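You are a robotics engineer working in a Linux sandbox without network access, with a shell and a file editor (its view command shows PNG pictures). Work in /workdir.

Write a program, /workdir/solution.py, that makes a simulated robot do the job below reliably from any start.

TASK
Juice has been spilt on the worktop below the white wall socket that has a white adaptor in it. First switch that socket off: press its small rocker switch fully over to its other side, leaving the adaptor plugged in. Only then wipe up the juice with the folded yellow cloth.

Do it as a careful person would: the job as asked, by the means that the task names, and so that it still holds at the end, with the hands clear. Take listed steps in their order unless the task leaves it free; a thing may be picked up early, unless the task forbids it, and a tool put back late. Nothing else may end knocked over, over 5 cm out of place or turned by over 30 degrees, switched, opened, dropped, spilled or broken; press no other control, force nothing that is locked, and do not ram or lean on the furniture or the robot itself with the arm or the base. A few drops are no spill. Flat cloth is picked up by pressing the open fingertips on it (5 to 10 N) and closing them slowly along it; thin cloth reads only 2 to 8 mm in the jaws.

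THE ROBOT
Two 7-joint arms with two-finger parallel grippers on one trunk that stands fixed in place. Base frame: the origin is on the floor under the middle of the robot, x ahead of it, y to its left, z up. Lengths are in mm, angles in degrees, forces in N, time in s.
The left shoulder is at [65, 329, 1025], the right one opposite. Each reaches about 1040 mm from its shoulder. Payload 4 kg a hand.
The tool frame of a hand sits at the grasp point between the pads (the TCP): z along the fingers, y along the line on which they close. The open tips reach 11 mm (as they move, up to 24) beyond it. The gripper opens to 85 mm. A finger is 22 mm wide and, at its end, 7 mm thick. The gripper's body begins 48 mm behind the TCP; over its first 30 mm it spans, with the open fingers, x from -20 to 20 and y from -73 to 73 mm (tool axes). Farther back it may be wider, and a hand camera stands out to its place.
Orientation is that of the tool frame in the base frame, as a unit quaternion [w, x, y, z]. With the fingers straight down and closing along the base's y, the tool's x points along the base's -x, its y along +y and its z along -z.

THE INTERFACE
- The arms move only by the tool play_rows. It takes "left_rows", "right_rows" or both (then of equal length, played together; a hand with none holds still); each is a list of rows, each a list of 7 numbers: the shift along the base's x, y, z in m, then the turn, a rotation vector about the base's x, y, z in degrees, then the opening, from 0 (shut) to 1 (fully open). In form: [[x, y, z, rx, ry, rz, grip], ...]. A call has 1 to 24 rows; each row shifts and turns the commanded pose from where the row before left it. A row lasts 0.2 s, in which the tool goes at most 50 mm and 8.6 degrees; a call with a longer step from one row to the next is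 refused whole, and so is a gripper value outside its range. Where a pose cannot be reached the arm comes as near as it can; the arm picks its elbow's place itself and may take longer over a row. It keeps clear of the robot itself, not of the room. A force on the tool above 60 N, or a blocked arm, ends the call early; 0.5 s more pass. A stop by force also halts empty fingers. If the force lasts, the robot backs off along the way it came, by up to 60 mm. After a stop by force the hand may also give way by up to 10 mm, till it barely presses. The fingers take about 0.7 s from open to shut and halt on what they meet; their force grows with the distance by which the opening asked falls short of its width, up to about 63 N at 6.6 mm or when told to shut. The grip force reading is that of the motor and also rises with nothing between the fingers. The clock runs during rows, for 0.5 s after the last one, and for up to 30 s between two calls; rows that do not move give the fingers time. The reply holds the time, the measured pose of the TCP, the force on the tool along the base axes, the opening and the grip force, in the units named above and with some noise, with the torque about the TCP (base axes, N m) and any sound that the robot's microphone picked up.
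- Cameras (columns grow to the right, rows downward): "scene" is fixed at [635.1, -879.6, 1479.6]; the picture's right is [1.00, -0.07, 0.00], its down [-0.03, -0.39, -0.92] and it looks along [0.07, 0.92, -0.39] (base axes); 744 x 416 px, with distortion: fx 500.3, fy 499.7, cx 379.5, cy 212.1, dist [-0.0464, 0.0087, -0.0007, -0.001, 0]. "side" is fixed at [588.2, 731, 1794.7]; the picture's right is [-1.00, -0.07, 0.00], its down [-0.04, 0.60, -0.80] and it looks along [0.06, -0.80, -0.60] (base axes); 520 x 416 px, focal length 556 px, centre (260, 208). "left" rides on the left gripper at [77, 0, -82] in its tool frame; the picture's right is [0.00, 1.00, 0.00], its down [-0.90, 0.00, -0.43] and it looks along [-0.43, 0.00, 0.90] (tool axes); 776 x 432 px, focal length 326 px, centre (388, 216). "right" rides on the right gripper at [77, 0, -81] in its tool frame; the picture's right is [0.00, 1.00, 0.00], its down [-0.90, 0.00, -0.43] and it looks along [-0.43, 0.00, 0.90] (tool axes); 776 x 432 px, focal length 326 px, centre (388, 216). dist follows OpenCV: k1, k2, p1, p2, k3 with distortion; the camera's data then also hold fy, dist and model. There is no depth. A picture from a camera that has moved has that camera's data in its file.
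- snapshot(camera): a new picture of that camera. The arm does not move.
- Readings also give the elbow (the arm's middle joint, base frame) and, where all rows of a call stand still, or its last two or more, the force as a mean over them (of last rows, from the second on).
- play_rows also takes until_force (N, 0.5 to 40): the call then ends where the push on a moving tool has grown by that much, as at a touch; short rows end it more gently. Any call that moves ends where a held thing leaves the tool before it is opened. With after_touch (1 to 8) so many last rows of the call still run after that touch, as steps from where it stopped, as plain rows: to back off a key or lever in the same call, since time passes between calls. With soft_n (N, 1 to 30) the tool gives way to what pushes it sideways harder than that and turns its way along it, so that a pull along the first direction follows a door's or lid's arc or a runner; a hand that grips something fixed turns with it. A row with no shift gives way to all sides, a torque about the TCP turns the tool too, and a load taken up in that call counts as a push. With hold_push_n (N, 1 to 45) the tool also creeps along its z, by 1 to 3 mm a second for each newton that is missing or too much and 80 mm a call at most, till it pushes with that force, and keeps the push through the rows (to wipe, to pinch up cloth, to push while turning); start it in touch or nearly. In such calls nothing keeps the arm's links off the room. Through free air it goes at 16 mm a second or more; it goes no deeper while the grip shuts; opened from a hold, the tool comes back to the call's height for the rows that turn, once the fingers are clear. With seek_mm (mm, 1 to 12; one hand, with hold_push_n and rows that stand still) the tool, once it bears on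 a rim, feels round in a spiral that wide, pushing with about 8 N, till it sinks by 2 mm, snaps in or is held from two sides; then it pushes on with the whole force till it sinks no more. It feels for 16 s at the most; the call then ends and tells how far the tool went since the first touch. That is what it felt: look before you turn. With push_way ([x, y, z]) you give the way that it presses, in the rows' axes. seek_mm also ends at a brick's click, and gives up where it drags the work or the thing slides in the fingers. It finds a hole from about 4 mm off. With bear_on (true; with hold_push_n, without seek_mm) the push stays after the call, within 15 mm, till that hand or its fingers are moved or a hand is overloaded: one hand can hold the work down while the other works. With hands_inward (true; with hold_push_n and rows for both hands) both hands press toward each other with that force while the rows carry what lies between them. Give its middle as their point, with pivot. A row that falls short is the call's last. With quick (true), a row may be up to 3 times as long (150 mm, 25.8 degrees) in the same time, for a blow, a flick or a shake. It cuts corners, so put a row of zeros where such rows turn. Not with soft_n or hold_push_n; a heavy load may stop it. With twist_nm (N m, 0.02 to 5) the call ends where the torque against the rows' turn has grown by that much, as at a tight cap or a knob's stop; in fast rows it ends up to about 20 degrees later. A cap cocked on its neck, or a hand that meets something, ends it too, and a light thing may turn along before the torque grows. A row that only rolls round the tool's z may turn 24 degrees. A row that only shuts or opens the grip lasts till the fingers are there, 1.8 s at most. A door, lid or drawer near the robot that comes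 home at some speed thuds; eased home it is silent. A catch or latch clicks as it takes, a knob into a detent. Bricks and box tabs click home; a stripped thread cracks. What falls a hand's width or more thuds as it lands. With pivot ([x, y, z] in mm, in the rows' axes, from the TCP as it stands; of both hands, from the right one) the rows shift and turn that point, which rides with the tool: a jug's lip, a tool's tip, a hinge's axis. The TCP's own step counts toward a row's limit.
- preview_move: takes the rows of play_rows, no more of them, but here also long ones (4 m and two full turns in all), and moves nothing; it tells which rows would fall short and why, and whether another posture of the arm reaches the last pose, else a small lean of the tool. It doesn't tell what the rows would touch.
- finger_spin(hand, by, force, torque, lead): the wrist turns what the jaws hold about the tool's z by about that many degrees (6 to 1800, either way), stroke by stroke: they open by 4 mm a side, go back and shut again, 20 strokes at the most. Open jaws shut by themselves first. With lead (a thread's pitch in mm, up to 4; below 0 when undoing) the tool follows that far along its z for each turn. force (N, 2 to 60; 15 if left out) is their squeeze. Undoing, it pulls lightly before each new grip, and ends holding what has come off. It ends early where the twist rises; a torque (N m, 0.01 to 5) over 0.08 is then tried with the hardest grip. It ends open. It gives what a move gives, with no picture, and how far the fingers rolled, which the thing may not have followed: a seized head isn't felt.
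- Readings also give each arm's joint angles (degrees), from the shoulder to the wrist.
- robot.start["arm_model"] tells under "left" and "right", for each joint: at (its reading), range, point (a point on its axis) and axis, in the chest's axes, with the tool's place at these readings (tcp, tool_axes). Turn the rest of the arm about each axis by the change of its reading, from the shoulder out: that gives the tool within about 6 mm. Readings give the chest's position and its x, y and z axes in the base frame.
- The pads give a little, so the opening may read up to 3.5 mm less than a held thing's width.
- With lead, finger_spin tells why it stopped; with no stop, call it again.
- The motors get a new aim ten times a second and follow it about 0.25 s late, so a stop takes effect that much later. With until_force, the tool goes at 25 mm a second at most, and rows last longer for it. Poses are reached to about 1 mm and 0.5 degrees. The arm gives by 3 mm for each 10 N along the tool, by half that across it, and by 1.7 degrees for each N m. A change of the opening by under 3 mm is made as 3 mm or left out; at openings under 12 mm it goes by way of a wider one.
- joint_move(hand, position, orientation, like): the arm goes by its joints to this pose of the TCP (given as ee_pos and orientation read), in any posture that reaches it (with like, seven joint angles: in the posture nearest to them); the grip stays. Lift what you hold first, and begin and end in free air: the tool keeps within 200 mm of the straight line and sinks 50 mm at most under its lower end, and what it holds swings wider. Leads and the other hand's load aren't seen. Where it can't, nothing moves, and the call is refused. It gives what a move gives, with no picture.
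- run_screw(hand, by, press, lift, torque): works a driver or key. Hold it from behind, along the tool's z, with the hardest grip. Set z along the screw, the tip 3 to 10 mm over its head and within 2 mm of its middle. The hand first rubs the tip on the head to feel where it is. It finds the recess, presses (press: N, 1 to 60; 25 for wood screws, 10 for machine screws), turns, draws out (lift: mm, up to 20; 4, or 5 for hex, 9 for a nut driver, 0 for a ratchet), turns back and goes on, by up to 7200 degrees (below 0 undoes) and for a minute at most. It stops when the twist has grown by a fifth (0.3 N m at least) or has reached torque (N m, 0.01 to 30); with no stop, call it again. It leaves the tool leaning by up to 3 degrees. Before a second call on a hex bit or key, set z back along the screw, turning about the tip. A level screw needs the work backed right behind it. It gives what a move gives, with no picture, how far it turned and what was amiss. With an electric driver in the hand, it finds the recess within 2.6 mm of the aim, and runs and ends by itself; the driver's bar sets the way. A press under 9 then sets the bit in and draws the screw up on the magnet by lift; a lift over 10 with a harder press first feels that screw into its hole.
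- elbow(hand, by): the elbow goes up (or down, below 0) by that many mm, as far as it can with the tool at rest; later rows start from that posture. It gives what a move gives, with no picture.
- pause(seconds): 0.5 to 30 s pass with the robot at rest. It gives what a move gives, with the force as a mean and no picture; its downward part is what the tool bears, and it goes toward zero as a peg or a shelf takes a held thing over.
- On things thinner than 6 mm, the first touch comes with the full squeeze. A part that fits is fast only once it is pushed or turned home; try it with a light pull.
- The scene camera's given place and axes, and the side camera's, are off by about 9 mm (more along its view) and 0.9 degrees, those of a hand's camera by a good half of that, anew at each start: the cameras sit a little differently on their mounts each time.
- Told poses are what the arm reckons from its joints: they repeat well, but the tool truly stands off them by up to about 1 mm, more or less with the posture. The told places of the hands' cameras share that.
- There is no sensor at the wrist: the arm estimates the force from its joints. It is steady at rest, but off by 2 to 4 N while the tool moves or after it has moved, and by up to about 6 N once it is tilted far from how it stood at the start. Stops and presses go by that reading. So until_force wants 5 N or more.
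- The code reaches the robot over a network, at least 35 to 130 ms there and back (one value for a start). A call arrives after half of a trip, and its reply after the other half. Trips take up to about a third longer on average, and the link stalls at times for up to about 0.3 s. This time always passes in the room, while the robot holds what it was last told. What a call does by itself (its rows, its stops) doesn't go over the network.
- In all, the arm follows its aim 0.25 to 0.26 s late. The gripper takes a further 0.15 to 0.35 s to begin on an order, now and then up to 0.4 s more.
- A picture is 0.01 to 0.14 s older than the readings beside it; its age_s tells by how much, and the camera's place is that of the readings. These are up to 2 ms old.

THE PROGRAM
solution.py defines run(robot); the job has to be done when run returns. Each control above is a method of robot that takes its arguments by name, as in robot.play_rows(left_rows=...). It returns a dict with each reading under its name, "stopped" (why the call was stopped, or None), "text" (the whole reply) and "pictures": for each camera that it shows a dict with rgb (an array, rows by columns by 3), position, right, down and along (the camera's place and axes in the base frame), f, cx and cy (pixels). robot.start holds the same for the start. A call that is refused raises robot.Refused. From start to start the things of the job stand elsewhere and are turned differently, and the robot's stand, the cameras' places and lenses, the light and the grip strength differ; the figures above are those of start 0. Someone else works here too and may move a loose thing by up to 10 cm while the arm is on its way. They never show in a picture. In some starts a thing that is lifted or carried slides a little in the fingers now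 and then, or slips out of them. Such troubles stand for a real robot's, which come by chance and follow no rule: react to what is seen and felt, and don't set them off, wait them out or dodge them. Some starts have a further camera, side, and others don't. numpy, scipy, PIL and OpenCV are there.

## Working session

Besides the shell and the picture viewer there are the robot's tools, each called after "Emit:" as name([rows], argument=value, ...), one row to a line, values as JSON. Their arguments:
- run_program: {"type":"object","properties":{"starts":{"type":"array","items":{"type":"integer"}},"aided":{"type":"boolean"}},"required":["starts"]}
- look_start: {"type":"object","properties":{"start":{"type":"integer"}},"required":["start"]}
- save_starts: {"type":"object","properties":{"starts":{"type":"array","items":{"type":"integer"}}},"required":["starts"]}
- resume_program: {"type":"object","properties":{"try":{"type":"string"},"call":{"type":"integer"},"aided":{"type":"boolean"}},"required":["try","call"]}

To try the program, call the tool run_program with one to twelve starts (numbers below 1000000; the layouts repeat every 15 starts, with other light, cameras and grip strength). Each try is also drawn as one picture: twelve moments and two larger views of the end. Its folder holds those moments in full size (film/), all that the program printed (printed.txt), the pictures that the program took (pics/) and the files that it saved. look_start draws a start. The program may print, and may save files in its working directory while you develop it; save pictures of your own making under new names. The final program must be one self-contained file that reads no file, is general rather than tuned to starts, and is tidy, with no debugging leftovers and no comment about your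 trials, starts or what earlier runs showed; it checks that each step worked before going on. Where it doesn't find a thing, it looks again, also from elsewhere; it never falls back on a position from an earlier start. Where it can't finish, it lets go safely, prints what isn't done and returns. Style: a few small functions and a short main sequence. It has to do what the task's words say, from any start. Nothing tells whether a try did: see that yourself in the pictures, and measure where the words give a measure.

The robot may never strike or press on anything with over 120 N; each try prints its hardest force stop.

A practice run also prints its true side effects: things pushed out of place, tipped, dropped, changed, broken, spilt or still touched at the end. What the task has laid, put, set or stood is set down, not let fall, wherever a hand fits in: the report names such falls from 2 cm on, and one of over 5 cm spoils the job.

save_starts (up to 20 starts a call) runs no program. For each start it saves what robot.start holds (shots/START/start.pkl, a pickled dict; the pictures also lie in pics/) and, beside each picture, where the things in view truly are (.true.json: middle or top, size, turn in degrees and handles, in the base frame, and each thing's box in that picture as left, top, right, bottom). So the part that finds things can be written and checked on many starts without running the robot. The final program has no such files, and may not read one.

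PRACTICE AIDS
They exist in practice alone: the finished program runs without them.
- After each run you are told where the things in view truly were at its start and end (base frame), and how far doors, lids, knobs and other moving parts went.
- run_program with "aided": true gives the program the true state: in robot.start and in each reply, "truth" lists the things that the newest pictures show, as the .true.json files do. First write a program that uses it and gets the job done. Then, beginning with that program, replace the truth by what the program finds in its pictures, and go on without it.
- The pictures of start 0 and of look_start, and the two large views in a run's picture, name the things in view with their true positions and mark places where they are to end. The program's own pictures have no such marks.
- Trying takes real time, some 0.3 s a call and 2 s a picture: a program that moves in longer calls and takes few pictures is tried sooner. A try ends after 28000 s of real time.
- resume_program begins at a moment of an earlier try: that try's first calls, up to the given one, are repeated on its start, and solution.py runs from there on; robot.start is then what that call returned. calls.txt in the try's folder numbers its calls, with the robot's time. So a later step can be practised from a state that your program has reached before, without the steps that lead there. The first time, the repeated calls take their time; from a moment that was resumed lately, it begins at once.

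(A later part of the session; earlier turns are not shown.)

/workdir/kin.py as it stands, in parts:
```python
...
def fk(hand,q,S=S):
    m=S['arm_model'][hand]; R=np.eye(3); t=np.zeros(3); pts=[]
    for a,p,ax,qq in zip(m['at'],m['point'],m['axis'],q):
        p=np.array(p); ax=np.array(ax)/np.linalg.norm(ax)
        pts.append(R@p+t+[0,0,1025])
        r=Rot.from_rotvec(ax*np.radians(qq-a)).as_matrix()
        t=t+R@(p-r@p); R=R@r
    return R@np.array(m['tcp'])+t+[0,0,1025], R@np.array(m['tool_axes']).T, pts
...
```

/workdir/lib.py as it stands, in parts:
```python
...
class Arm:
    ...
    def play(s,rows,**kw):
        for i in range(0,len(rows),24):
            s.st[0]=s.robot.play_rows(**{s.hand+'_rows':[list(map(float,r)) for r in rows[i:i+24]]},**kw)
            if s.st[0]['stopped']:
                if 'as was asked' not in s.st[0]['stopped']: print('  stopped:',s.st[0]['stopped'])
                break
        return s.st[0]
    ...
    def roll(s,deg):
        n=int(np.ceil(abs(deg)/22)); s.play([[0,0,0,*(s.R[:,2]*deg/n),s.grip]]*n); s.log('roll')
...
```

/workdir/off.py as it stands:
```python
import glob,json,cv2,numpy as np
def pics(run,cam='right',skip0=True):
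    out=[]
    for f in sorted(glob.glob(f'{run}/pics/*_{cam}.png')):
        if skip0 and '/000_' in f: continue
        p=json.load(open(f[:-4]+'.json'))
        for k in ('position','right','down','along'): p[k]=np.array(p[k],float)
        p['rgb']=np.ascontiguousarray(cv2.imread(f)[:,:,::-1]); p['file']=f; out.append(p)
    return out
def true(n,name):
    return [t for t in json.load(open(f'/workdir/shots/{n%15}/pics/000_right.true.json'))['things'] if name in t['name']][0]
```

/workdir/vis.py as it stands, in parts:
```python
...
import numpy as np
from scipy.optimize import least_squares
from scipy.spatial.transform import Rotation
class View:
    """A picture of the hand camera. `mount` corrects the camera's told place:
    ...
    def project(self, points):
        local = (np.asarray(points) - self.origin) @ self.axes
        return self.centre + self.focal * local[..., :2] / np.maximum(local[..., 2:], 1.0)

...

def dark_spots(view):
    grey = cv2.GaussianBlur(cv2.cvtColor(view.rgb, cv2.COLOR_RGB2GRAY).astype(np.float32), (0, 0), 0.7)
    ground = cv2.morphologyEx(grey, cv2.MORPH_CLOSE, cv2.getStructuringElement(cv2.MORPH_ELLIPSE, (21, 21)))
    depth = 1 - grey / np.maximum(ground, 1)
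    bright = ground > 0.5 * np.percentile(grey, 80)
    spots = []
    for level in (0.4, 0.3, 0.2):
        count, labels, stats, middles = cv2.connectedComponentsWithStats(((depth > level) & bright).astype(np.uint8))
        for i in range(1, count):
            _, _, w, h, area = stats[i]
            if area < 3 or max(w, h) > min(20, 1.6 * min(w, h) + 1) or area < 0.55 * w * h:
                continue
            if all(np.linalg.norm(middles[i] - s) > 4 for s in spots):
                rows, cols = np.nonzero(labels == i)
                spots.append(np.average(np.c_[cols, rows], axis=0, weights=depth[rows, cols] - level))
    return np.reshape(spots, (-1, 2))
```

View /workdir/z.png

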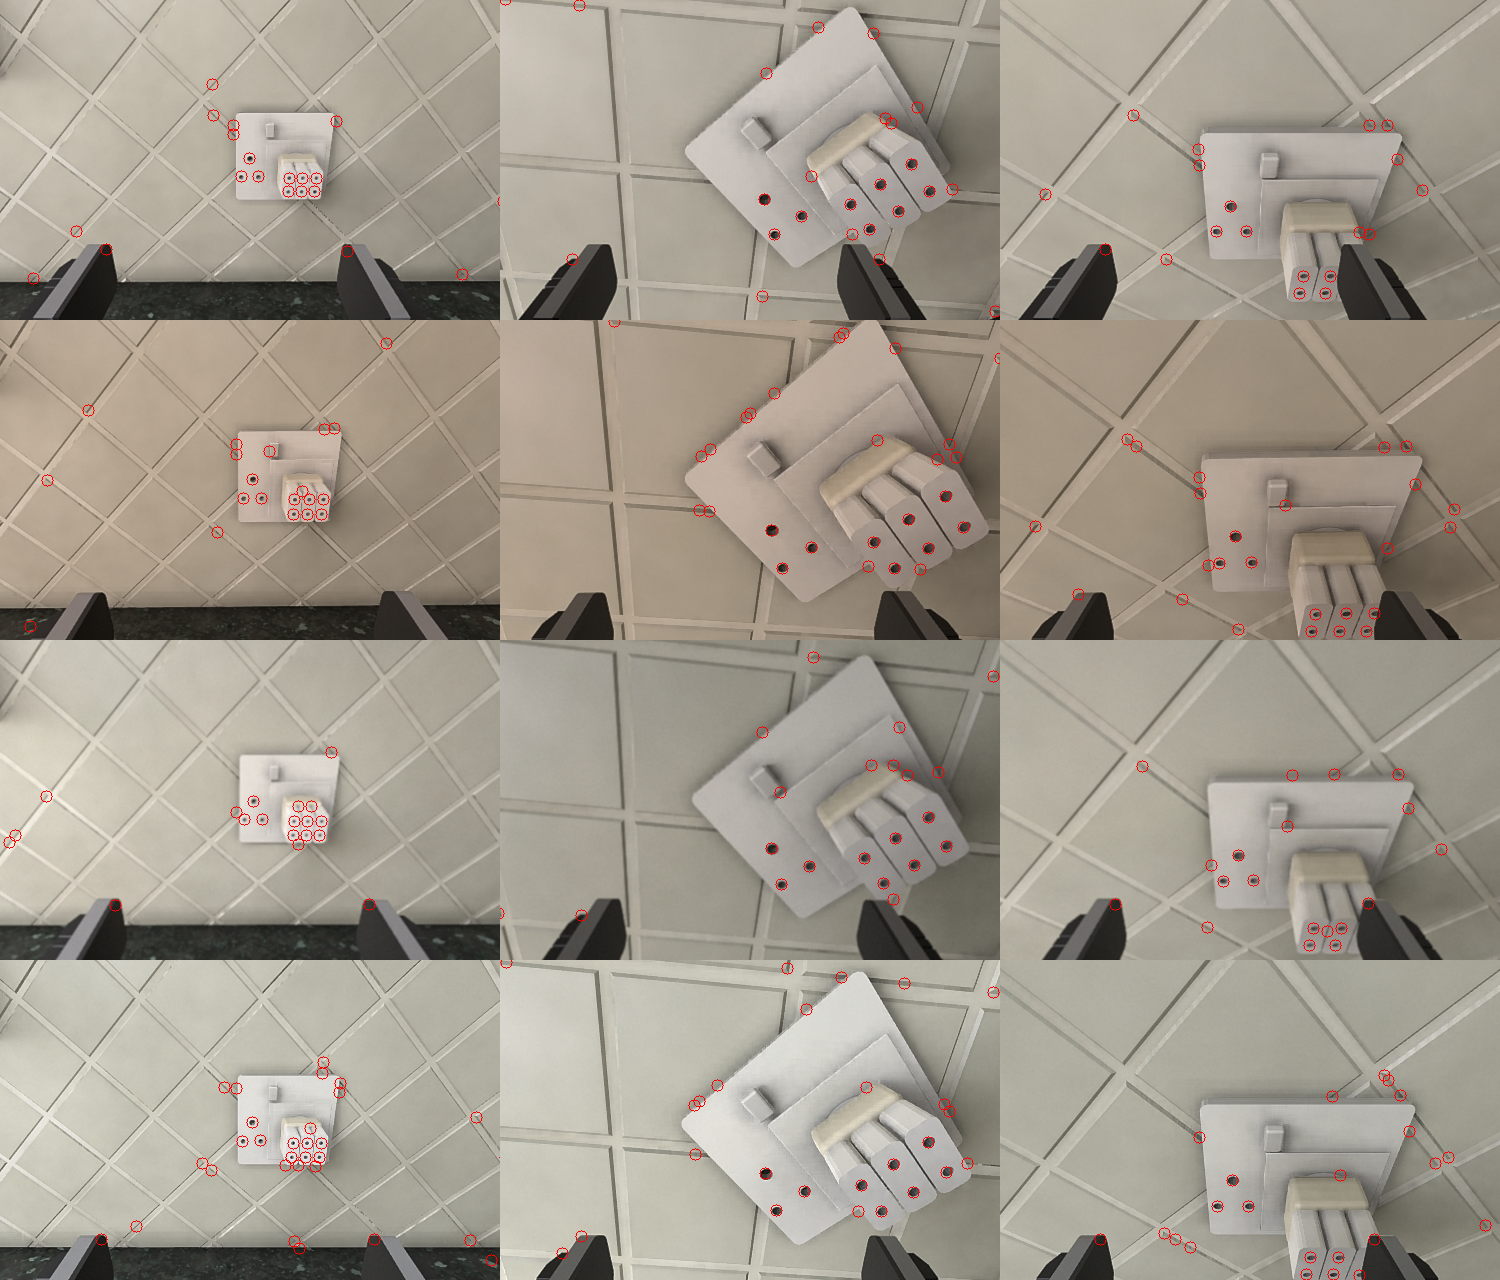

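```bash
cd /workdir; python3 - <<'E'
s=open('vis.py').read()
s=s[:s.index('def dark_spots')]+'''
def dark_spots(view):
    """Middles of the small dark spots that have bright ground all round them."""
    grey = cv2.GaussianBlur(cv2.cvtColor(view.rgb, cv2.COLOR_RGB2GRAY).astype(np.float32), (0, 0), 0.7)
    contrast = np.zeros_like(grey)
    for radius in (4, 6, 9):
        ring = cv2.circle(np.zeros((2 * radius + 1,) * 2, np.uint8), (radius, radius), radius, 1)
        ground = cv2.erode(grey, ring)
        bright = ground > 0.45 * np.percentile(grey, 80)
        contrast = np.maximum(contrast, bright * (1 - grey / np.maximum(ground, 1)))
    labels, count = ndimage.label(contrast > 0.15)
    return np.reshape(ndimage.center_of_mass(contrast, labels, range(1, count + 1)), (-1, 2))[:, ::-1]


def socket_holes(view):
    """Pixels of the socket's three free holes, then of the adaptor's six; None if not seen."""
    spots = dark_spots(view)
    rays = view.rays(spots)
    flat = rays[:, 1:] / rays[:, :1]  # as seen square on: to the left, up

    def match(places, slack):
        gaps = np.linalg.norm(flat[None] - np.array(places)[:, None], axis=2)
        return list(gaps.argmin(axis=1)) if gaps.min(axis=1).max() < slack else None

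    pairs = [(a, b) for a, b in itertools.permutations(flat, 2)
             if 0.015 < a[0] - b[0] < 0.25 and abs(a[1] - b[1]) < 0.15 * (a[0] - b[0])]
    for a, b in pairs:
        step = b - a
        down = np.array([-step[1], step[0]])
        adaptor = match([a + i * step + j * 1.2 * down for j in range(2) for i in range(3)], 0.25 * np.hypot(*step))
        for c, d in pairs if adaptor else ():
            size = np.hypot(*(d - c))
            free = match([c, d, (c + d) / 2 + [0, 1.13 * size]], 0.25 * size)
            if free and not set(free) & set(adaptor) and np.hypot(*(c - a)) < 8 * size < 16 * np.hypot(*step):
                return spots[free + adaptor]
    return None


def triangulate(views, pixels):
    """The points nearest to the rays through the same features in several views."""
    rays = np.array([view.rays(p) for view, p in zip(views, pixels)])
    rays /= np.linalg.norm(rays, axis=-1, keepdims=True)
    across = np.eye(3) - rays[..., None] * rays[..., None, :]
    pull = np.einsum("vnij,vj->ni", across, np.array([view.origin for view in views]))
    return np.linalg.solve(across.sum(axis=0), pull[..., None])[..., 0]


def fit_mount(pictures, pixels):
    """The camera mount under which all views of the holes agree, the holes, and the misfit in pixels."""
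    def solve(mount):
        views = [View(picture, mount) for picture in pictures]
        points = triangulate(views, pixels)
        return points, np.ravel([view.project(points) - p for view, p in zip(views, pixels)])

    spread = np.array([3, 3, 3, 0.3, 0.3, 0.3])
    mount = least_squares(lambda m: np.r_[solve(m)[1], m / spread], np.zeros(6)).x
    points, misfit = solve(mount)
    return mount, points, np.sqrt(np.mean(misfit ** 2))
'''
s=s.replace("from scipy.optimize","from scipy import ndimage\nfrom scipy.optimize")
open('vis.py','w').write(s)
E
cat > t1.py <<'E'
from off import *; from vis import *
np.set_printoptions(precision=1,suppress=True,linewidth=200)
ims=[]
for n in (1,2,3,4,5,6,8,9,11,12):
    P=pics(f'runs/008_start{n}')[2:]
    H=[socket_holes(View(p)) for p in P]
    ok=[i for i,h in enumerate(H) if h is not None]
    m,pts,e=fit_mount([P[i] for i in ok],[H[i] for i in ok])
    pv=np.array(true(n,'socket')['pivot'])
    print(n,[len(dark_spots(View(p))) for p in P],ok,m,round(e,2),pts[:3].mean(0)-pv,pts[3:].mean(0)-pv)
    c=pts[:3].mean(0)
    yy,zz=np.meshgrid(c[1]+np.arange(15,-65,-0.5),c[2]+np.arange(95,15,-0.5)); G=np.stack([yy*0+c[0]-6,yy,zz],-1)
    ws=[cv2.remap(cv2.cvtColor(p['rgb'],cv2.COLOR_RGB2GRAY),View(p,m).project(G).astype(np.float32),None,cv2.INTER_CUBIC) for p in P[2:]]
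    ims.append(np.vstack(ws+[np.mean(ws,0).astype(np.uint8)]))
print(pts-pv)
cv2.imwrite('z.png',np.hstack(ims))
E
python3 t1.py
```

```text
1 [28, 25, 24, 20, 17, 19] [0, 1, 2, 3] [ 4.7  1.1  0.4  0.1 -0.2 -0.1] 0.13 [ 12.   26.  -60.8] [-49.4 -38.  -56.3]
2 [19, 24, 21, 17, 17, 18] [0, 1, 2, 3] [-4.7  2.7  1.3 -0.   0.3  0.2] 0.23 [ -2.4  25.5 -62.1] [-64.6 -38.7 -57. ]
3 [37, 30, 22, 22, 19, 18] [0, 1, 2, 3] [-2.4  4.   1.8 -0.1 -0.   0.2] 0.17 [ -9.9  25.9 -61. ] [-71.4 -38.  -55.9]
4 [19, 20, 19, 17, 16, 12] [0, 1, 2, 3] [-1.8 -1.2 -0.5  0.  -0.5  0.1] 0.19 [  7.8  25.  -60.7] [-53.3 -38.9 -55.7]
5 [15, 15, 14, 17, 11, 15] [0, 1, 2, 3] [-1.4 -0.4 -0.3  0.5  0.1 -0.1] 0.15 [  6.4  25.4 -60.8] [-55.6 -38.5 -56.2]
6 [34, 29, 20, 19, 19, 19] [0, 1, 2, 3] [ 5.5  2.6  1.2 -0.4 -0.7 -0.1] 0.17 [ -0.9  22.8 -61. ] [-62.1 -40.9 -56. ]
8 [58, 39, 29, 29, 20, 22] [0, 1, 2, 3] [ 7.9  1.8  0.7  0.6  0.1 -0.2] 0.2 [ -2.   25.7 -59.1] [-63.3 -38.8 -55. ]
9 [37, 34, 28, 22, 19, 20] [0, 1, 2, 3] [ 1.6 -0.  -0.   0.2 -0.2 -0.1] 0.14 [ -5.5  28.  -61. ] [-66.9 -36.3 -56.3]
11 [19, 16, 20, 18, 16, 12] [0, 1, 2, 3] [ 3.2  1.1  0.4  0.4 -0.1 -0.1] 0.16 [  0.2  25.4 -61. ] [-61.3 -38.9 -55.9]
12 [27, 32, 23, 19, 19, 15] [0, 1, 2, 3] [ 0.1 -4.  -2.2 -0.4 -0.1 -0.3] 0.28 [  5.   25.7 -60.9] [-55.9 -38.  -56.4]
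[[  4.9  38.  -70.2]
 [  4.4  13.3 -70. ]
 [  5.6  25.8 -42.5]
 [-55.9 -21.  -46.9]
 [-55.8 -38.1 -46.9]
 [-56.  -54.8 -46.8]
 [-55.8 -21.1 -65.9]
 [-55.6 -38.1 -66. ]
 [-56.  -54.8 -65.7]]
```

View /workdir/z.png

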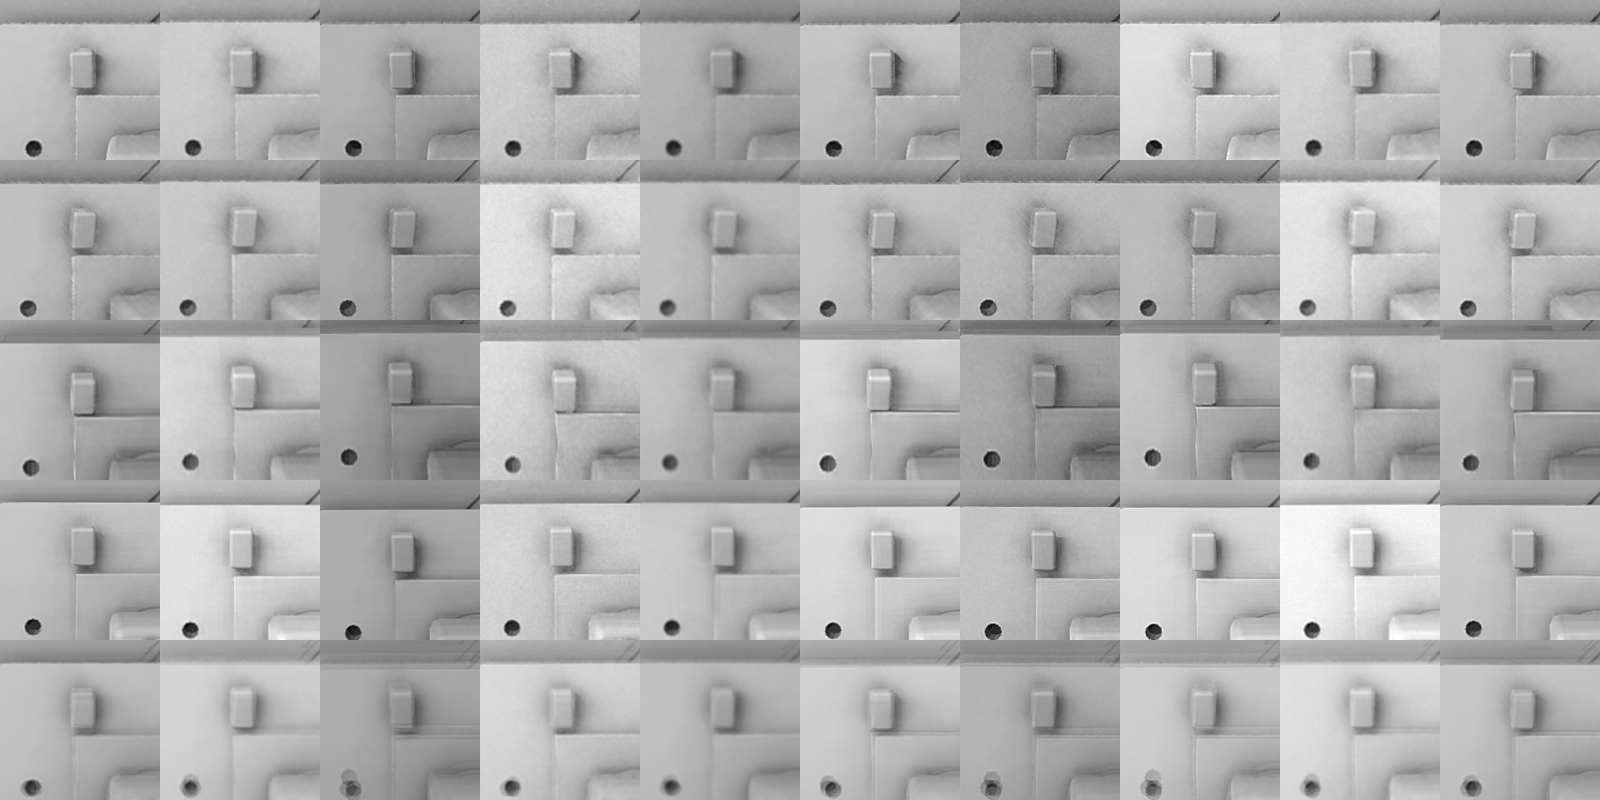

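```bash
cd /workdir; cat >> vis.py <<'E'


def find_rocker(views, holes):
    """Middle of the rocker's face: the small block with shaded sides on the plate above the holes."""
    cell, plate = 0.5, holes[:3].mean(axis=0)
    ys = np.arange(holes[:, 1].max() + 10, holes[:, 1].min() - 10, -cell)
    zs = np.arange(holes[:, 2].max() + 65, holes[:, 2].max(), -cell)
    grid = np.stack(np.broadcast_arrays(plate[0] - ROCKER_PROUD, ys[None], zs[:, None]), axis=-1)
    shade = np.mean([np.log1p(view.sample(grid).mean(axis=2)) for view in views], axis=0)

    def patch(right, down, width, height):
        mean = ndimage.uniform_filter(shade, (round(height / cell), round(width / cell)), mode="nearest")
        return ndimage.shift(mean, (-down / cell, -right / cell), order=1, mode="nearest")

    w, h = np.array(ROCKER_SIZE) / 2
    sides = [patch(s * (w - 2), 0, 2, 2 * h - 3) - patch(s * (w + 1.5), 0, 2, 2 * h - 3) for s in (-1, 1)]
    ends = [patch(0, s * (h - 1.5), 2 * w - 2, 2) - patch(0, s * (h + 1.5), 2 * w - 2, 2) for s in (-1, 1)]
    score = np.min(sides, axis=0) + 0.5 * np.minimum(np.mean(ends, axis=0), np.min(sides, axis=0) * 2)
    best = np.unravel_index(score.argmax(), score.shape)
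    other = score[np.linalg.norm(grid - grid[best], axis=2) > 12].max()
    return grid[best], score[best], other
ROCKER_PROUD=8; ROCKER_SIZE=(11,18)
def _s(self, points):
    return cv2.remap(self.rgb, self.project(points).astype(np.float32), None, cv2.INTER_LINEAR)
View.sample=_s
E
cat > t2.py <<'E'
from off import *; from vis import *
np.set_printoptions(precision=2,suppress=True,linewidth=200)
for n in (1,2,3,4,5,6,8,9,11,12):
    A=pics(f'runs/008_start{n}');P=A[2:]
    H=[socket_holes(View(p)) for p in P[:4]]
    m,pts,e=fit_mount(P[:4],H)
    pv=np.array(true(n,'socket')['pivot'])
    r,s,o=find_rocker([View(p,m) for p in P[2:4]],pts)
    out=f'{n} {(r-pv).round(1)} {s:.3f} {o:.3f} '
    c=np.array(true(n,'folded')['centre'])+[0,0,10]; j=np.array([735,pv[1]+50,900])
    for p in A[:2]:
        v=View(p,m)
        for q in (c,j):
            u=v.project(q).round().astype(int)
            if 5<u[0]<770 and 5<u[1]<427:
                px=v.rgb[u[1]-4:u[1]+5,u[0]-4:u[0]+5]; h=np.median(cv2.cvtColor(px.astype(np.float32)/255,cv2.COLOR_RGB2HSV).reshape(-1,3),0)
                out+=f'| {h[0]:.0f} {h[1]:.2f} {h[2]:.2f} '
            else: out+='| - '
    print(out)
E
python3 t2.py
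```

```text
1 [4.  0.9 0.2] 0.262 0.175 | 49 0.68 0.89 | 27 0.61 0.60 | 35 0.18 0.25 | 29 0.57 0.91 
2 [-10.4  -0.1  -0.5] 0.263 0.164 | 51 0.66 0.92 | 29 0.55 0.64 | 60 0.32 1.00 | 31 0.53 0.87 
3 [-17.9   0.7  -0.2] 0.284 0.181 | 44 0.75 0.88 | 25 0.65 0.58 | 51 0.44 0.93 | 27 0.63 0.76 
4 [-0.2 -0.3  0.5] 0.253 0.162 | 54 0.56 1.00 | 26 0.62 0.67 | - | 31 0.55 1.00 
5 [-1.6 -0.2  0.6] 0.245 0.151 | 47 0.70 0.92 | 27 0.60 0.63 | 60 0.42 1.00 | 29 0.58 0.86 
6 [-8.9 -1.9 -0. ] 0.270 0.173 | 46 0.64 0.31 | 27 0.60 0.61 | 60 0.22 1.00 | 29 0.58 0.89 
8 [-10.    0.2   2.5] 0.234 0.176 | 49 0.71 0.83 | 28 0.60 0.55 | 58 0.44 0.98 | 30 0.58 0.78 
9 [-13.5   2.4   0.5] 0.233 0.175 | 50 0.68 0.93 | 28 0.59 0.63 | 60 0.32 0.89 | 29 0.57 0.78 
11 [-7.8  0.3  0.8] 0.252 0.157 | 51 0.65 1.00 | 29 0.59 0.74 | 59 0.31 0.97 | 30 0.57 0.89 
12 [-3.   0.5 -0.5] 0.253 0.176 | 52 0.39 0.34 | 30 0.56 0.57 | 68 0.29 1.00 | 32 0.53 0.83 
```

```bash
cd /workdir; cat > solution.py <<'E'
"""Switch off the wall socket above the spilt juice, then wipe the juice up with the yellow cloth.

The right hand does the work and all the looking. It presses the rocker with its shut fingertips,
and it slides the thick folded cloth over the worktop under its open fingertips.
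Lengths are in mm, angles in degrees, places in the base frame.
"""
import itertools

import cv2
import numpy as np
from numpy.linalg import norm
from scipy import ndimage
from scipy.optimize import least_squares
from scipy.spatial.transform import Rotation

AHEAD, LEFT, UP = np.eye(3)
OPEN, SHUT = 1.0, 0.0
TIP_EDGE = {OPEN: np.array([-11, 0, 11]), SHUT: np.array([-11, 0, 24])}  # lower edge of the tips, tool axes
EASY_POSTURE = [20, 10, 0, 80, 0, 40, 0]  # elbow up, wrist unwound
LOOKOUTS = [((500, -120, 1270), 42, 12), ((580, -320, 1230), 42, 0),  # place, pitch, yaw
            ((480, 40, 1270), 55, 35), ((440, -300, 1270), 60, 0)]
ROCKER_SIZE, ROCKER_PROUD = (11, 18), 8
CLOTH_SIDE, CLOTH_THICKNESS = 160, 20
LONGEST_DRAG = 200  # the tips creep on the cloth, so they are set on it anew after this far


class Failure(Exception):
    """A step could not be done."""


def turn_about(axis, angle):
    return Rotation.from_rotvec(axis * angle, degrees=True).as_matrix()


def tool_frame(pitch, yaw=0, roll=0):
    """Tool axes with the fingers `pitch` below level and the camera on top of them."""
    level = np.column_stack([UP, -LEFT, AHEAD])
    return turn_about(UP, yaw) @ turn_about(LEFT, pitch) @ turn_about(AHEAD, roll) @ level


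def heading(vector):
    return np.degrees(np.arctan2(vector[1], vector[0]))


def level_unit(vector):
    return turn_about(UP, heading(vector)) @ AHEAD


# ---------------------------------------------------------------- seeing

class View:
    """A picture with its geometry. `mount` corrects the camera's told place:
    a shift and a turn, both in the camera's own axes."""

    def __init__(self, picture, mount):
        self.picture = picture
        self.rgb = np.ascontiguousarray(picture["rgb"], np.uint8)
        axes = np.column_stack([picture[key] for key in ("right", "down", "along")])
        self.origin = np.asarray(picture["position"]) + axes @ mount[:3]
        self.axes = axes @ Rotation.from_rotvec(mount[3:], degrees=True).as_matrix()
        self.focal, self.centre = picture["f"], np.array([picture["cx"], picture["cy"]]) - 0.5

    def project(self, points):
        local = (np.asarray(points) - self.origin) @ self.axes
        return self.centre + self.focal * local[..., :2] / np.maximum(local[..., 2:], 1.0)

    def rays(self, pixels):
        flat = (np.asarray(pixels, float) - self.centre) / self.focal
        return np.concatenate([flat, np.ones_like(flat[..., :1])], axis=-1) @ self.axes.T

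    def on_level(self, pixels, height):
        rays = self.rays(pixels)
        return self.origin + rays * (height - self.origin[2]) / np.minimum(rays[..., 2:], -1e-3)

    def sample(self, grid):
        """Colours at a grid of places; black outside the picture."""
        return cv2.remap(self.rgb, self.project(grid).astype(np.float32), None, cv2.INTER_LINEAR)


def grid_of(xs, ys, zs):
    return np.stack(np.meshgrid(xs, ys, zs, indexing="ij"), axis=-1).squeeze()


def hue_saturation_value(rgb):
    return cv2.split(cv2.cvtColor(cv2.GaussianBlur(rgb.astype(np.float32) / 255, (0, 0), 0.8), cv2.COLOR_RGB2HSV))


def yellow(rgb, least_saturation):
    hue, saturation, value = hue_saturation_value(rgb)
    return (hue > 38) & (hue < 72) & (saturation > least_saturation) & (value > max(0.3, 1.25 - 2.2 * least_saturation))


def blobs(mask, least_area):
    """Outlines of the patches in a mask, the largest first."""
    outlines, _ = cv2.findContours(mask.astype(np.uint8), cv2.RETR_EXTERNAL, cv2.CHAIN_APPROX_NONE)
    return sorted((o[:, 0] for o in outlines if cv2.contourArea(o) >= least_area), key=cv2.contourArea, reverse=True)


def juice_patches(view, least_area):
    """Outlines of the orange patches that have dark worktop round them."""
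    hue, saturation, value = hue_saturation_value(view.rgb)
    patches = []
    for outline in blobs((hue > 12) & (hue < 40) & (saturation > 0.33) & (value > 0.25), least_area):
        inside = cv2.fillPoly(np.zeros(hue.shape, np.uint8), [outline], 1)
        rim = cv2.dilate(inside, np.ones((15, 15))) > cv2.dilate(inside, np.ones((7, 7)))
        whole = outline.min() > 2 and (outline < np.array(hue.shape[::-1]) - 3).all()
        if whole and np.mean(value[rim] < 0.7 * np.median(value[inside > 0])) > 0.6:
            patches.append(outline)
    return patches


def cloth_in(view, height):
    """The middle of the yellow cloth and whether all of it shows; (None, False) if it is not there."""
    part = None
    for least_saturation in (0.45, 0.3, 0.17):  # it pales where the picture is overexposed
        mask = ndimage.binary_opening(yellow(view.rgb, least_saturation), iterations=2)
        for outline in blobs(mask, 300):
            edge = view.on_level(outline, height)[:, :2].astype(np.float32)
            middle, sides, _ = cv2.minAreaRect(edge)
            area = cv2.contourArea(edge)
            if np.allclose(sides, CLOTH_SIDE, atol=25) and area > 0.8 * np.prod(sides):
                return np.array([*middle, height]), True
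            if part is None and area > 0.1 * CLOTH_SIDE ** 2 and max(sides) < 1.6 * CLOTH_SIDE:
                part = np.array([*middle, height])
    return part, False


def dark_spots(view):
    """Middles of the small dark spots that have bright ground all round them."""
    grey = cv2.GaussianBlur(view.rgb.mean(axis=2).astype(np.float32), (0, 0), 0.7)
    contrast = np.zeros_like(grey)
    for radius in (4, 6, 9):
        ring = cv2.circle(np.zeros((2 * radius + 1,) * 2, np.uint8), (radius, radius), radius, 1)
        ground = cv2.erode(grey, ring)
        bright = ground > 0.45 * np.percentile(grey, 80)
        contrast = np.maximum(contrast, bright * (1 - grey / np.maximum(ground, 1)))
    labels, count = ndimage.label(contrast > 0.15)
    return np.reshape(ndimage.center_of_mass(contrast, labels, range(1, count + 1)), (-1, 2))[:, ::-1]


def socket_holes(view):
    """Pixels of the socket's three free holes, then of its adaptor's six; None if they do not show."""
    spots = dark_spots(view)
    rays = view.rays(spots)
    flat = rays[:, 1:] / rays[:, :1]  # as seen square on: to the left, up

    def match(places, slack):
        gaps = norm(flat[None] - np.array(places)[:, None], axis=2)
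        return list(gaps.argmin(axis=1)) if gaps.min(axis=1).max() < slack else None

    pairs = [(a, b) for a, b in itertools.permutations(flat, 2)
             if 0.015 < a[0] - b[0] < 0.25 and abs(a[1] - b[1]) < 0.15 * (a[0] - b[0])]
    for a, b in pairs:
        step = b - a
        down = 1.13 * np.array([-step[1], step[0]])
        adaptor = match([a + i * step + j * down for j in range(2) for i in range(3)], 0.2 * norm(step))
        for c, d in pairs if adaptor else ():
            size = norm(d - c)
            free = match([c, d, (c + d) / 2 + [0, 1.13 * size]], 0.2 * size)
            if free and not set(free) & set(adaptor) and norm(c - a) < 8 * size < 16 * norm(step):
                return spots[free + adaptor]
    return None


def triangulate(views, pixels):
    """The points nearest to the rays through the same features in several views, and the misfits in pixels."""
    rays = np.array([view.rays(p) for view, p in zip(views, pixels)])
    rays /= norm(rays, axis=-1, keepdims=True)
    across = np.eye(3) - rays[..., None] * rays[..., None, :]
    pull = np.einsum("vnij,vj->ni", across, np.array([view.origin for view in views]))
    points = np.linalg.solve(across.sum(axis=0), pull[..., None])[..., 0]
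    return points, np.ravel([view.project(points) - p for view, p in zip(views, pixels)])


def fit_mount(views, pixels):
    """The correction of the camera's mount under which all views of the same features agree."""
    def misfits(mount):
        _, misfit = triangulate([View(view.picture, mount) for view in views], pixels)
        return np.r_[misfit, mount / [4, 4, 4, 0.4, 0.4, 0.4]]

    return least_squares(misfits, np.zeros(6)).x


def rocker_in(views, holes):
    """Middle of the rocker's face, a small block with shaded sides above the holes; None if it does not show."""
    cell, top = 0.5, holes[:, 2].max()
    grid = grid_of(holes[:3, 0].mean() - ROCKER_PROUD, np.arange(holes[:, 1].min(), holes[:, 1].max(), cell),
                   np.arange(top + 18, top + 62, cell))
    shade = np.mean([np.log1p(view.sample(grid).mean(axis=2)) for view in views], axis=0)

    def strip(place, size):
        mean = ndimage.uniform_filter(shade, np.round(np.array(size) / cell).astype(int), mode="nearest")
        return ndimage.shift(mean, -np.array(place) / cell, order=1, mode="nearest")

    w, h = np.array(ROCKER_SIZE) / 2
    tall, wide = (2, 2 * h - 3), (2 * w - 2, 2)
    sides = np.min([strip((s * (w - 2), 0), tall) - strip((s * (w + 1.5), 0), tall) for s in (-1, 1)], axis=0)
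    ends = np.mean([strip((0, s * (h - 1.5)), wide) - strip((0, s * (h + 1.5)), wide) for s in (-1, 1)], axis=0)
    score = sides + np.minimum(ends / 2, sides)
    best = np.unravel_index(score.argmax(), score.shape)
    rival = score[norm(grid - grid[best], axis=2) > 2 * h].max()
    print('DBG rocker', grid[best], score[best], rival)
    return grid[best] if score[best] > max(0.06, 1.3 * rival) else None


# ---------------------------------------------------------------- moving

class Arm:
    """One arm with its hand camera and its newest readings."""

    def __init__(self, robot, side):
        self.robot, self.side, self.reply = robot, side, robot.start
        self.grip, self.mount = OPEN, np.zeros(6)
        model = robot.start["arm_model"][side]
        shoulder, elbow, wrist = np.array(model["point"])[[1, 3, 5]]
        self.shoulder = shoulder + robot.start["chest position"]
        self.stretch = norm(elbow - shoulder) + norm(wrist - elbow)
        self.hand_length = norm(wrist - model["tcp"])
        view = View(robot.start["pictures"][side], self.mount)
        self.eye = (view.origin - self.position) @ self.frame
        gaze = view.rays(view.centre * [1, 0.62]) @ self.frame  # the part of the picture clear of the fingers
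        self.gaze = gaze / norm(gaze)

    @property
    def position(self):
        return np.array(self.reply[self.side + "_ee_pos"], float)

    @property
    def frame(self):
        return Rotation.from_quat(np.roll(self.reply[self.side + "_orientation"], -1)).as_matrix()

    @property
    def tip(self):
        return self.position + self.frame @ TIP_EDGE[self.grip]

    def rows(self, shift, step, turn=np.zeros(3)):
        count = int(max(1, np.ceil(norm(shift) / step), np.ceil(norm(turn) / 7)))
        return [[*(shift / count / 1000), *(turn / count), self.grip]] * count

    def play(self, rows, **options):
        """Play any number of rows; tell why they were stopped, if they were."""
        for first in range(0, len(rows), 24):
            part = np.array(rows[first:first + 24], float).tolist()
            self.reply = self.robot.play_rows(**{self.side + "_rows": part}, **options)
            if self.reply["stopped"]:
                if 'as was asked' not in self.reply["stopped"]: print('DBG stopped', self.reply["stopped"])
                return self.reply["stopped"]
        return None

    def set_grip(self, grip):
        if grip != self.grip:
            self.grip = grip
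            self.play(self.rows(np.zeros(3), 1))

    def go(self, position, frame=None, step=35):
        """Move in a straight line through free air; tell whether the pose was reached."""
        frame = self.frame if frame is None else frame
        for _ in range(3):
            shift = position - self.position
            turn = Rotation.from_matrix(frame @ self.frame.T).as_rotvec(degrees=True)
            if norm(shift) < 2 and norm(turn) < 1.5:
                return True
            if "force" in (self.play(self.rows(shift, step, turn)) or ""):
                raise Failure("the %s hand met something on its way" % self.side)
        print('DBG short', position, self.position, self.reply[self.side + "_joint angles"])
        return norm(position - self.position) < 5

    def unwind(self):
        """Go to the first lookout in an easy posture."""
        place, pitch, yaw = LOOKOUTS[0]
        quaternion = np.roll(Rotation.from_matrix(tool_frame(pitch, yaw)).as_quat(), 1)
        self.reply = self.robot.joint_move(hand=self.side, position=list(place), orientation=quaternion.tolist(),
                                           like=EASY_POSTURE)
        print('DBG unwind', self.reply['t'], self.position, self.reply[self.side + "_joint angles"])

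    def feel(self, shift, force):
        """Move slowly until the fingers meet something with that force; tell whether they did."""
        return bool(self.play(self.rows(shift, max(2, norm(shift) / 23)), until_force=force))

    def back_off(self):
        self.go(self.position + 15 * UP - 15 * self.frame[:, 2], step=8)
        self.go(self.position + 30 * UP - 60 * self.frame[:, 2])

    def view(self):
        return View(self.robot.snapshot(camera=self.side)["pictures"][self.side], self.mount)

    def look_at(self, point, distance, frame):
        self.go(point - frame @ (self.eye + distance * self.gaze), frame)
        return self.view()

    def look_round(self):
        """Views of the worktop from one lookout after another."""
        for place, pitch, yaw in LOOKOUTS:
            self.go(np.array(place), tool_frame(pitch, yaw))
            yield self.view()

    def lack(self, point, frame):
        """How far the arm falls short of setting its tips on a point, with the elbow a little bent."""
        wrist = point - frame @ (TIP_EDGE[OPEN] + [0, 0, self.hand_length])
        return norm(wrist - self.shoulder) - (self.stretch - 15)

    def frame_for(self, points, steepest=70):
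        """The steepest tool frame in which the tips reach all these points with ease."""
        yaw = heading(np.mean(points, axis=0) - self.shoulder)
        for pitch in range(steepest, 24, -5):
            frame = tool_frame(pitch, yaw)
            if all(self.lack(point, frame) < -25 for point in points):
                break
        return frame

    def look_down_at(self, point):
        return self.look_at(point, 320, self.frame_for([point], steepest=55))


def swing_aside(arm):
    """Swing the idle left arm round its shoulder, out of the right arm's way."""
    spoke = arm.position - arm.shoulder
    turn = turn_about(UP, max(0, 20 - heading(spoke)))
    arm.go(arm.shoulder + turn @ spoke, turn @ arm.frame)


# ---------------------------------------------------------------- the socket

def find_spill(arm):
    """The middle of the spill, which also gives the worktop's height, and the view that it was last seen in."""
    sightings = []
    for view in arm.look_round():
        for outline in juice_patches(view, 150)[:3]:
            moments = cv2.moments(outline)
            middle = np.array([[moments["m10"], moments["m01"]]]) / moments["m00"]
            for other, other_middle in (s for s in sightings if s[0] is not view):
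                points, misfit = triangulate([view, other], [middle, other_middle])
                if abs(misfit).max() < 8 and 600 < points[0, 2] < 1100:
                    print('DBG spill', points[0], misfit)
                    return points[0], view
            sightings.append((view, middle))
    raise Failure("the juice was not found")


def wall_behind(spill, view):
    """The place where the dark worktop meets the light wall behind the spill."""
    grid = grid_of(spill[0] + np.arange(0, 700, 5.0), spill[1] + np.arange(-150, 151, 10.0), spill[2])
    brightness = np.median(view.sample(grid).mean(axis=2), axis=1)
    return grid[ndimage.gaussian_filter1d(brightness, 2, order=1).argmax()].mean(axis=0)


def sight_holes(arm, looks):
    """Take these looks; yield each view that shows the socket's holes, with their pixels."""
    for point, distance, frame in looks:
        view = arm.look_at(point, distance, frame)
        pixels = socket_holes(view)
        if pixels is not None:
            yield view, pixels
        else: print('DBG no holes')


def find_rocker(arm, wall):
    """Find the socket on the wall, calibrate the camera on its holes, and find its rocker."""
    sweep = [(wall + [0, left, up], 380, tool_frame(0))
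             for up in (250, 340) for left in (40, -70, 150, -160)]
    far = list(itertools.islice(sight_holes(arm, sweep), 2))
    if len(far) < 2:
        return None
    middle = triangulate(*zip(*far))[0].mean(axis=0)
    print('DBG wall', wall, 'holes', middle)
    if abs(middle[0] - wall[0]) > 120:
        return None
    poses = [(20, 0), (0, 40), (0, -40), (-12, 0), (5, 0)]
    near = list(sight_holes(arm, [(middle, 215, tool_frame(pitch, 0, roll)) for pitch, roll in poses]))
    if len(near) < 4:
        return None
    views, pixels = zip(*far, *near)
    mount = fit_mount(views, pixels)
    views = [View(view.picture, mount) for view in views]
    holes, misfit = triangulate(views, pixels)
    print('DBG mount', mount.round(2), np.std(misfit), holes[:3].mean(axis=0))
    if np.std(misfit) > 1.5:
        return None
    arm.mount = mount
    return rocker_in(views[len(far):], holes)


def press_rocker(arm, rocker, force):
    """Press the rocker's upper end, which stands out while the socket is on; tell whether it clicked."""
    frame = tool_frame(8)
    before = rocker + [-25, 0, 2] - frame @ TIP_EDGE[SHUT]
    if not arm.go(before, frame):
        return False
    arm.feel((32 + 0.4 * force) * AHEAD, force)
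    clicked = "click" in str(arm.reply.get("heard"))
    print('DBG press', force, arm.tip, arm.reply.get("heard"), arm.reply["right_ft_force"], arm.reply["right_joint angles"])
    arm.go(before, frame, step=10)
    return clicked


def switch_off(arm, wall):
    for attempt in range(3):
        arm.set_grip(OPEN)
        rocker = find_rocker(arm, wall + attempt * np.array([15, 20, 0]))
        if rocker is None:
            continue
        arm.set_grip(SHUT)
        arm.look_at(rocker, 190, tool_frame(8))
        clicked = any(press_rocker(arm, rocker, force) for force in (12, 26, 40))
        arm.look_at(rocker, 190, tool_frame(8))
        if clicked:
            return
    raise Failure("the socket's rocker was not found or did not click over")


# ---------------------------------------------------------------- the cloth

def find_cloth(arm, height, guess=None):
    """The middle of the cloth's top, from a close look at the guess or, failing that, after looking round."""
    sightings = (cloth_in(view, height)[0] for view in arm.look_round())
    for place in itertools.chain([guess], sightings):
        for _ in range(3):
            if place is not None:
                place, whole = cloth_in(arm.look_down_at(place), height)
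                print('DBG cloth', place, whole)
                if whole:
                    return place
    raise Failure("the yellow cloth was not found")


def lies_at(view, place):
    """Whether the cloth still covers its place, as far as the fingers let that be seen."""
    span = np.arange(-60, 61, 3.0)
    grid = grid_of(place[0] + span, place[1] + span, place[2])
    across, down = np.moveaxis(view.project(grid) / view.centre - 1, -1, 0)
    clear = (abs(across) < 0.98) & (down > -0.98) & (down < 0.05) & (norm(grid - place, axis=2) < 60)
    cover = (yellow(view.sample(grid), 0.45) | yellow(view.sample(grid), 0.17))[clear].mean()
    print('DBG cover', cover, clear.sum())
    return cover > 0.85


def slide_cloth(arm, cloth, path):
    """Set the tips on the cloth and slide its middle along the path; tell whether they stayed on it."""
    frame = arm.frame_for([cloth, *path])
    nearer = np.clip(arm.lack(cloth, frame), 0, 65)  # a far cloth is drawn in by its near side
    arm.set_grip(OPEN if nearer < 20 else SHUT)
    contact = cloth - nearer * level_unit(cloth - arm.shoulder)
    arm.go(contact + 22 * UP - frame @ TIP_EDGE[arm.grip], frame)
    lowest = cloth[2] - 0.6 * CLOTH_THICKNESS
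    on_cloth = arm.feel(-38 * UP, 6) and lowest < arm.tip[2] < cloth[2] + 12 and lies_at(arm.view(), cloth)
    print('DBG touch', on_cloth, arm.tip.round(1), frame[:, 2].round(2), arm.reply["right_joint angles"])
    if on_cloth:
        rows = arm.rows(np.zeros(3), 1) * 4
        for start, end in zip([cloth, *path], path):
            rows += arm.rows((end - start) * [1, 1, 0], 10)
        for first in range(0, len(rows), 24):
            stopped = arm.play(rows[first:first + 24], hold_push_n=10, push_way=[0, 0, -1])
            if stopped or arm.tip[2] < lowest:
                on_cloth = False
                break
    print('DBG slid', on_cloth, arm.tip.round(1))
    arm.go(arm.position + 35 * UP, step=10)
    arm.set_grip(OPEN)
    return on_cloth


def bring_cloth(arm, cloth, goal, slack):
    """Slide the cloth to the goal in short legs, looking for it after each; tell where it lies."""
    for _ in range(7):
        way = goal - cloth
        if norm(way) < slack:
            break
        end = cloth + way * min(1, LONGEST_DRAG / norm(way))
        cloth = find_cloth(arm, cloth[2], end if slide_cloth(arm, cloth, [end]) else cloth)
    return cloth


def juice_near(arm, spill):
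    """The edge points of the juice that lies at and round the spill's place."""
    view = arm.look_down_at(spill)
    edges = [view.on_level(outline, spill[2]) for outline in juice_patches(view, 12)]
    edges = [edge for edge in edges if norm(edge - spill, axis=1).min() < 110]
    return np.vstack(edges) if edges else None


def wiping_path(juice, rest):
    """In over the juice, twice round it, and out again to the resting place."""
    low, high = juice.min(axis=0), juice.max(axis=0)
    middle, radius = (low + high) / 2, np.clip((high - low) / 2, 45, 80)
    angles = np.radians(np.arange(0, 721, 24) + heading(middle - rest))
    laps = [middle + radius * [np.cos(angle), np.sin(angle), 0] for angle in angles]
    return [np.array([*point[:2], rest[2]]) for point in (middle, *laps, middle, rest)]


def wipe_up(arm, spill):
    """Wipe until no juice shows; tell where the cloth lies and where it came from."""
    juice = juice_near(arm, spill)
    cloth = home = find_cloth(arm, spill[2] + CLOTH_THICKNESS)
    rest = spill + CLOTH_THICKNESS * UP + 185 * level_unit(home - spill)
    for _ in range(5):
        if juice is None:
            return cloth, home
        print('DBG juice', juice.min(axis=0), juice.max(axis=0))
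        cloth = bring_cloth(arm, cloth, rest, 60)
        slide_cloth(arm, cloth, wiping_path(juice, rest))
        cloth = find_cloth(arm, cloth[2], rest)
        if norm(cloth - rest) < 60:
            juice = juice_near(arm, spill)
    raise Failure("some juice still shows")


def put_back(arm, cloth, home):
    """Slide the cloth back to just short of its old place, so that it meets nothing beyond."""
    goal = home + min(15, norm(cloth - home)) * level_unit(cloth - home)
    goal -= max(0, arm.lack(goal, arm.frame_for([goal]))) * level_unit(goal - arm.shoulder)
    if norm(bring_cloth(arm, find_cloth(arm, cloth[2], cloth), goal, 18) - home) > 50:
        print("The cloth is not back at its old place.")


def run(robot):
    arm = Arm(robot, "right")
    undone = "the socket is not switched off and the juice is not wiped up"
    try:
        swing_aside(Arm(robot, "left"))
        arm.unwind()
        switch_off(arm, wall_behind(*find_spill(arm)))
        undone = "the juice is not wiped up"
        arm.go(np.array(LOOKOUTS[1][0]), tool_frame(*LOOKOUTS[1][1:]))
        arm.set_grip(OPEN)
        arm.unwind()
        cloth, home = wipe_up(arm, find_spill(arm)[0])
        undone = "the cloth is not put back"
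        put_back(arm, cloth, home)
        print("Done: the socket is off and the juice is wiped up.")
    except (Failure, robot.Refused) as cause:
        print("Stopped, %s: %s." % (undone, cause))
        arm.back_off()
E
python3 -c "import solution"
cat > t3.py <<'E'
from off import *; from solution import *
np.set_printoptions(precision=1,suppress=True,linewidth=200)
for n in (1,2,3,4,5,6,8,9,11,12):
    A=pics(f'runs/008_start{n}')
    vs=[View(p,np.zeros(6)) for p in A[:2]]
    print(n,[[len(o) for o in juice_patches(v,12)] for v in vs],[cloth_in(v,920) for v in vs],true(n,'folded')['centre'][:2])
E
python3 t3.py
```

```text
1 [[173], [206]] [(array([552.8, -72.7, 920. ]), True), (array([587.8, -37.1, 920. ]), False)] [548.0, -76.0]
2 [[169], [205]] [(array([910.3,  34.2, 920. ]), True), (array([908.5,  32. , 920. ]), True)] [914.0, 39.0]
3 [[180], [224]] [(array([783.4,   1.2, 920. ]), True), (array([777.5,   1.3, 920. ]), True)] [786.0, 2.0]
4 [[175], [205]] [(array([490.6, 112.5, 920. ]), False), (None, False)] [485.0, 130.0]
5 [[173], [205]] [(array([792.3,  60.4, 920. ]), True), (array([798.4,  51.3, 920. ]), True)] [799.0, 67.0]
6 [[174], [208]] [(array([504. ,  67.2, 920. ]), False), (None, False)] [501.0, 69.0]
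8 [[176], [210]] [(array([736.9, -55.1, 920. ]), True), (array([741.3, -56.3, 920. ]), True)] [746.0, -61.0]
9 [[175], [209]] [(array([818.7,  36. , 920. ]), True), (array([816.9,  34.8, 920. ]), True)] [827.0, 38.0]
11 [[174], [208]] [(array([900.6, 133.7, 920. ]), True), (array([900.5, 130.8, 920. ]), True)] [918.0, 137.0]
12 [[167], [199]] [(array([520.6,  51.9, 920. ]), False), (None, False)] [517.0, 56.0]
```

Emit:
run_program(starts=[7])

```text
start 7: the program ran to its end; ended at 316 s after 145 calls; force stops 0; side effects: none; picture: runs/009_start7/film.png
truly, at the start (base frame, mm): wall socket switch middle [1074.0, -242.0, 1168.0], turned to 24.0 degrees (shut 0.0, open 24.0); folded cleaning cloth middle [939.0, 159.0, 910.0], turned 97.0 degrees
truly, at the end (base frame, mm): wall socket switch middle [1074.0, -242.0, 1170.0], turned to 0.0 degrees (shut 0.0, open 24.0); folded cleaning cloth middle [734.0, -241.0, 910.0], turned 100.0 degrees; sports bottle cap middle [496.0, -635.0, 1106.0], turned 150.0 degrees; cleaning cloth middle [584.0, 676.0, 970.0], its own corners [[467.0, 786.0, 965.0], [472.0, 572.0, 976.0], [717.0, 584.0, 987.0], [694.0, 766.0, 928.0]], 87% lying open; plastic dish drainer middle [682.0, 462.0, 949.0], turned -96.0 degrees; sports bottle cap middle [437.0, -671.0, 1106.0], turned -145.0 degrees; sports bottle middle [496.0, -635.0, 1001.0], turned 150.0 degrees
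truly, parts that move: wall socket switch turns from 0 (shut) to 24 (open) degrees: 24 at the start, 0 to 24 on the way, 0 at the end; dishwasher power button slides from 0 (shut) to 3 (open) mm: -0 at the start, -0 to -0 on the way, -0 at the end; dishwasher start button slides from 0 (shut) to 3 (open) mm: -0 at the start, -0 to -0 on the way, -0 at the end; dishwasher half load button slides from 0 (shut) to 3 (open) mm: -0 at the start, -0 to -0 on the way, -0 at the end
1 -0.82] [43.0, 59.6, 58.4, 58.7, 120.5, -49.8, -159.2]
DBG stopped stopped in row 5 (right hand): the held thing left the tool; the commanded pose is now the measured one
DBG slid False [ 796.5 -198.1  920.5]
DBG cloth [ 794.65435791 -192.05380249  920.55444517] True
DBG juice [ 704.10890799 -254.98782929  900.55444517] [ 795.20819969 -154.49124351  900.55444517]
DBG cover 1.0 154
DBG touch True [ 794.7 -191.   920.1] [ 0.55  0.16 -0.82] [33.8, 51.7, 52.5, 73.5, 112.4, -47.2, -130.5]
DBG slid True [830.9 -37.9 919.6]
DBG cloth [825.70397949 -48.40875244 920.55444517] True
DBG cover 1.0 156
DBG touch True [826.1 -48.7 920.3] [ 0.56  0.11 -0.82] [43.1, 63.1, 62.7, 52.4, 118.1, -53.4, -163.5]
DBG stopped stopped in row 14 (right hand): the held thing left the tool; the commanded pose is now the measured one
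DBG slid False [ 754.4 -203.   920.4]
DBG cloth [ 755.19494629 -197.38253784  920.55444517] False
DBG cloth [ 751.61224365 -204.16157532  920.55444517] True
DBG juice [ 704.10890799 -254.98782929  900.55444517] [ 795.20819969 -154.49124351  900.55444517]
DBG cover 1.0 151
DBG touch True [ 752.4 -204.3  920.3] [ 0.55  0.16 -0.82] [37.3, 47.2, 53.9, 84.3, 109.8, -44.3, -123.3]
DBG slid True [830.7 -36.1 919.5]
DBG stopped stopped in row 3 (right hand): the held thing left the tool; the commanded pose is now the measured one
DBG cloth [827.80963135 -44.82803345 920.55444517] True
DBG cover 1.0 163
DBG touch True [827.5 -44.  920.1] [ 0.56  0.11 -0.82] [43.2, 63.9, 63.9, 51.0, 117.5, -54.5, -164.6]
DBG stopped stopped in row 21 (right hand): the held thing left the tool; the commanded pose is now the measured one
DBG slid False [ 782.4 -144.   920.4]
DBG cloth [ 781.99212646 -142.92382812  920.55444517] True
DBG juice [ 704.10890799 -254.98782929  900.55444517] [ 795.20819969 -154.49124351  900.55444517]
DBG cover 1.0 151
DBG touch True [ 782.5 -143.4  919.9] [ 0.54  0.18 -0.82] [39.7, 52.7, 56.0, 74.0, 111.1, -47.9, -132.8]
DBG slid True [830.  -37.5 919.7]
DBG cloth [824.37194824 -44.09940338 920.55444517] True
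DBG cover 1.0 155
DBG touch True [824.9 -43.9 920.1] [ 0.56  0.11 -0.82] [44.3, 63.5, 64.3, 53.4, 116.3, -53.1, -162.8]
DBG stopped stopped in row 18 (right hand): the held thing left the tool; the commanded pose is now the measured one
DBG slid False [ 727.1 -242.   920.2]
DBG cloth [ 732.93041992 -233.21032715  920.55444517] False
DBG cloth [ 728.22009277 -241.57437134  920.55444517] True
Stopped, the juice is not wiped up: some juice still shows.
```

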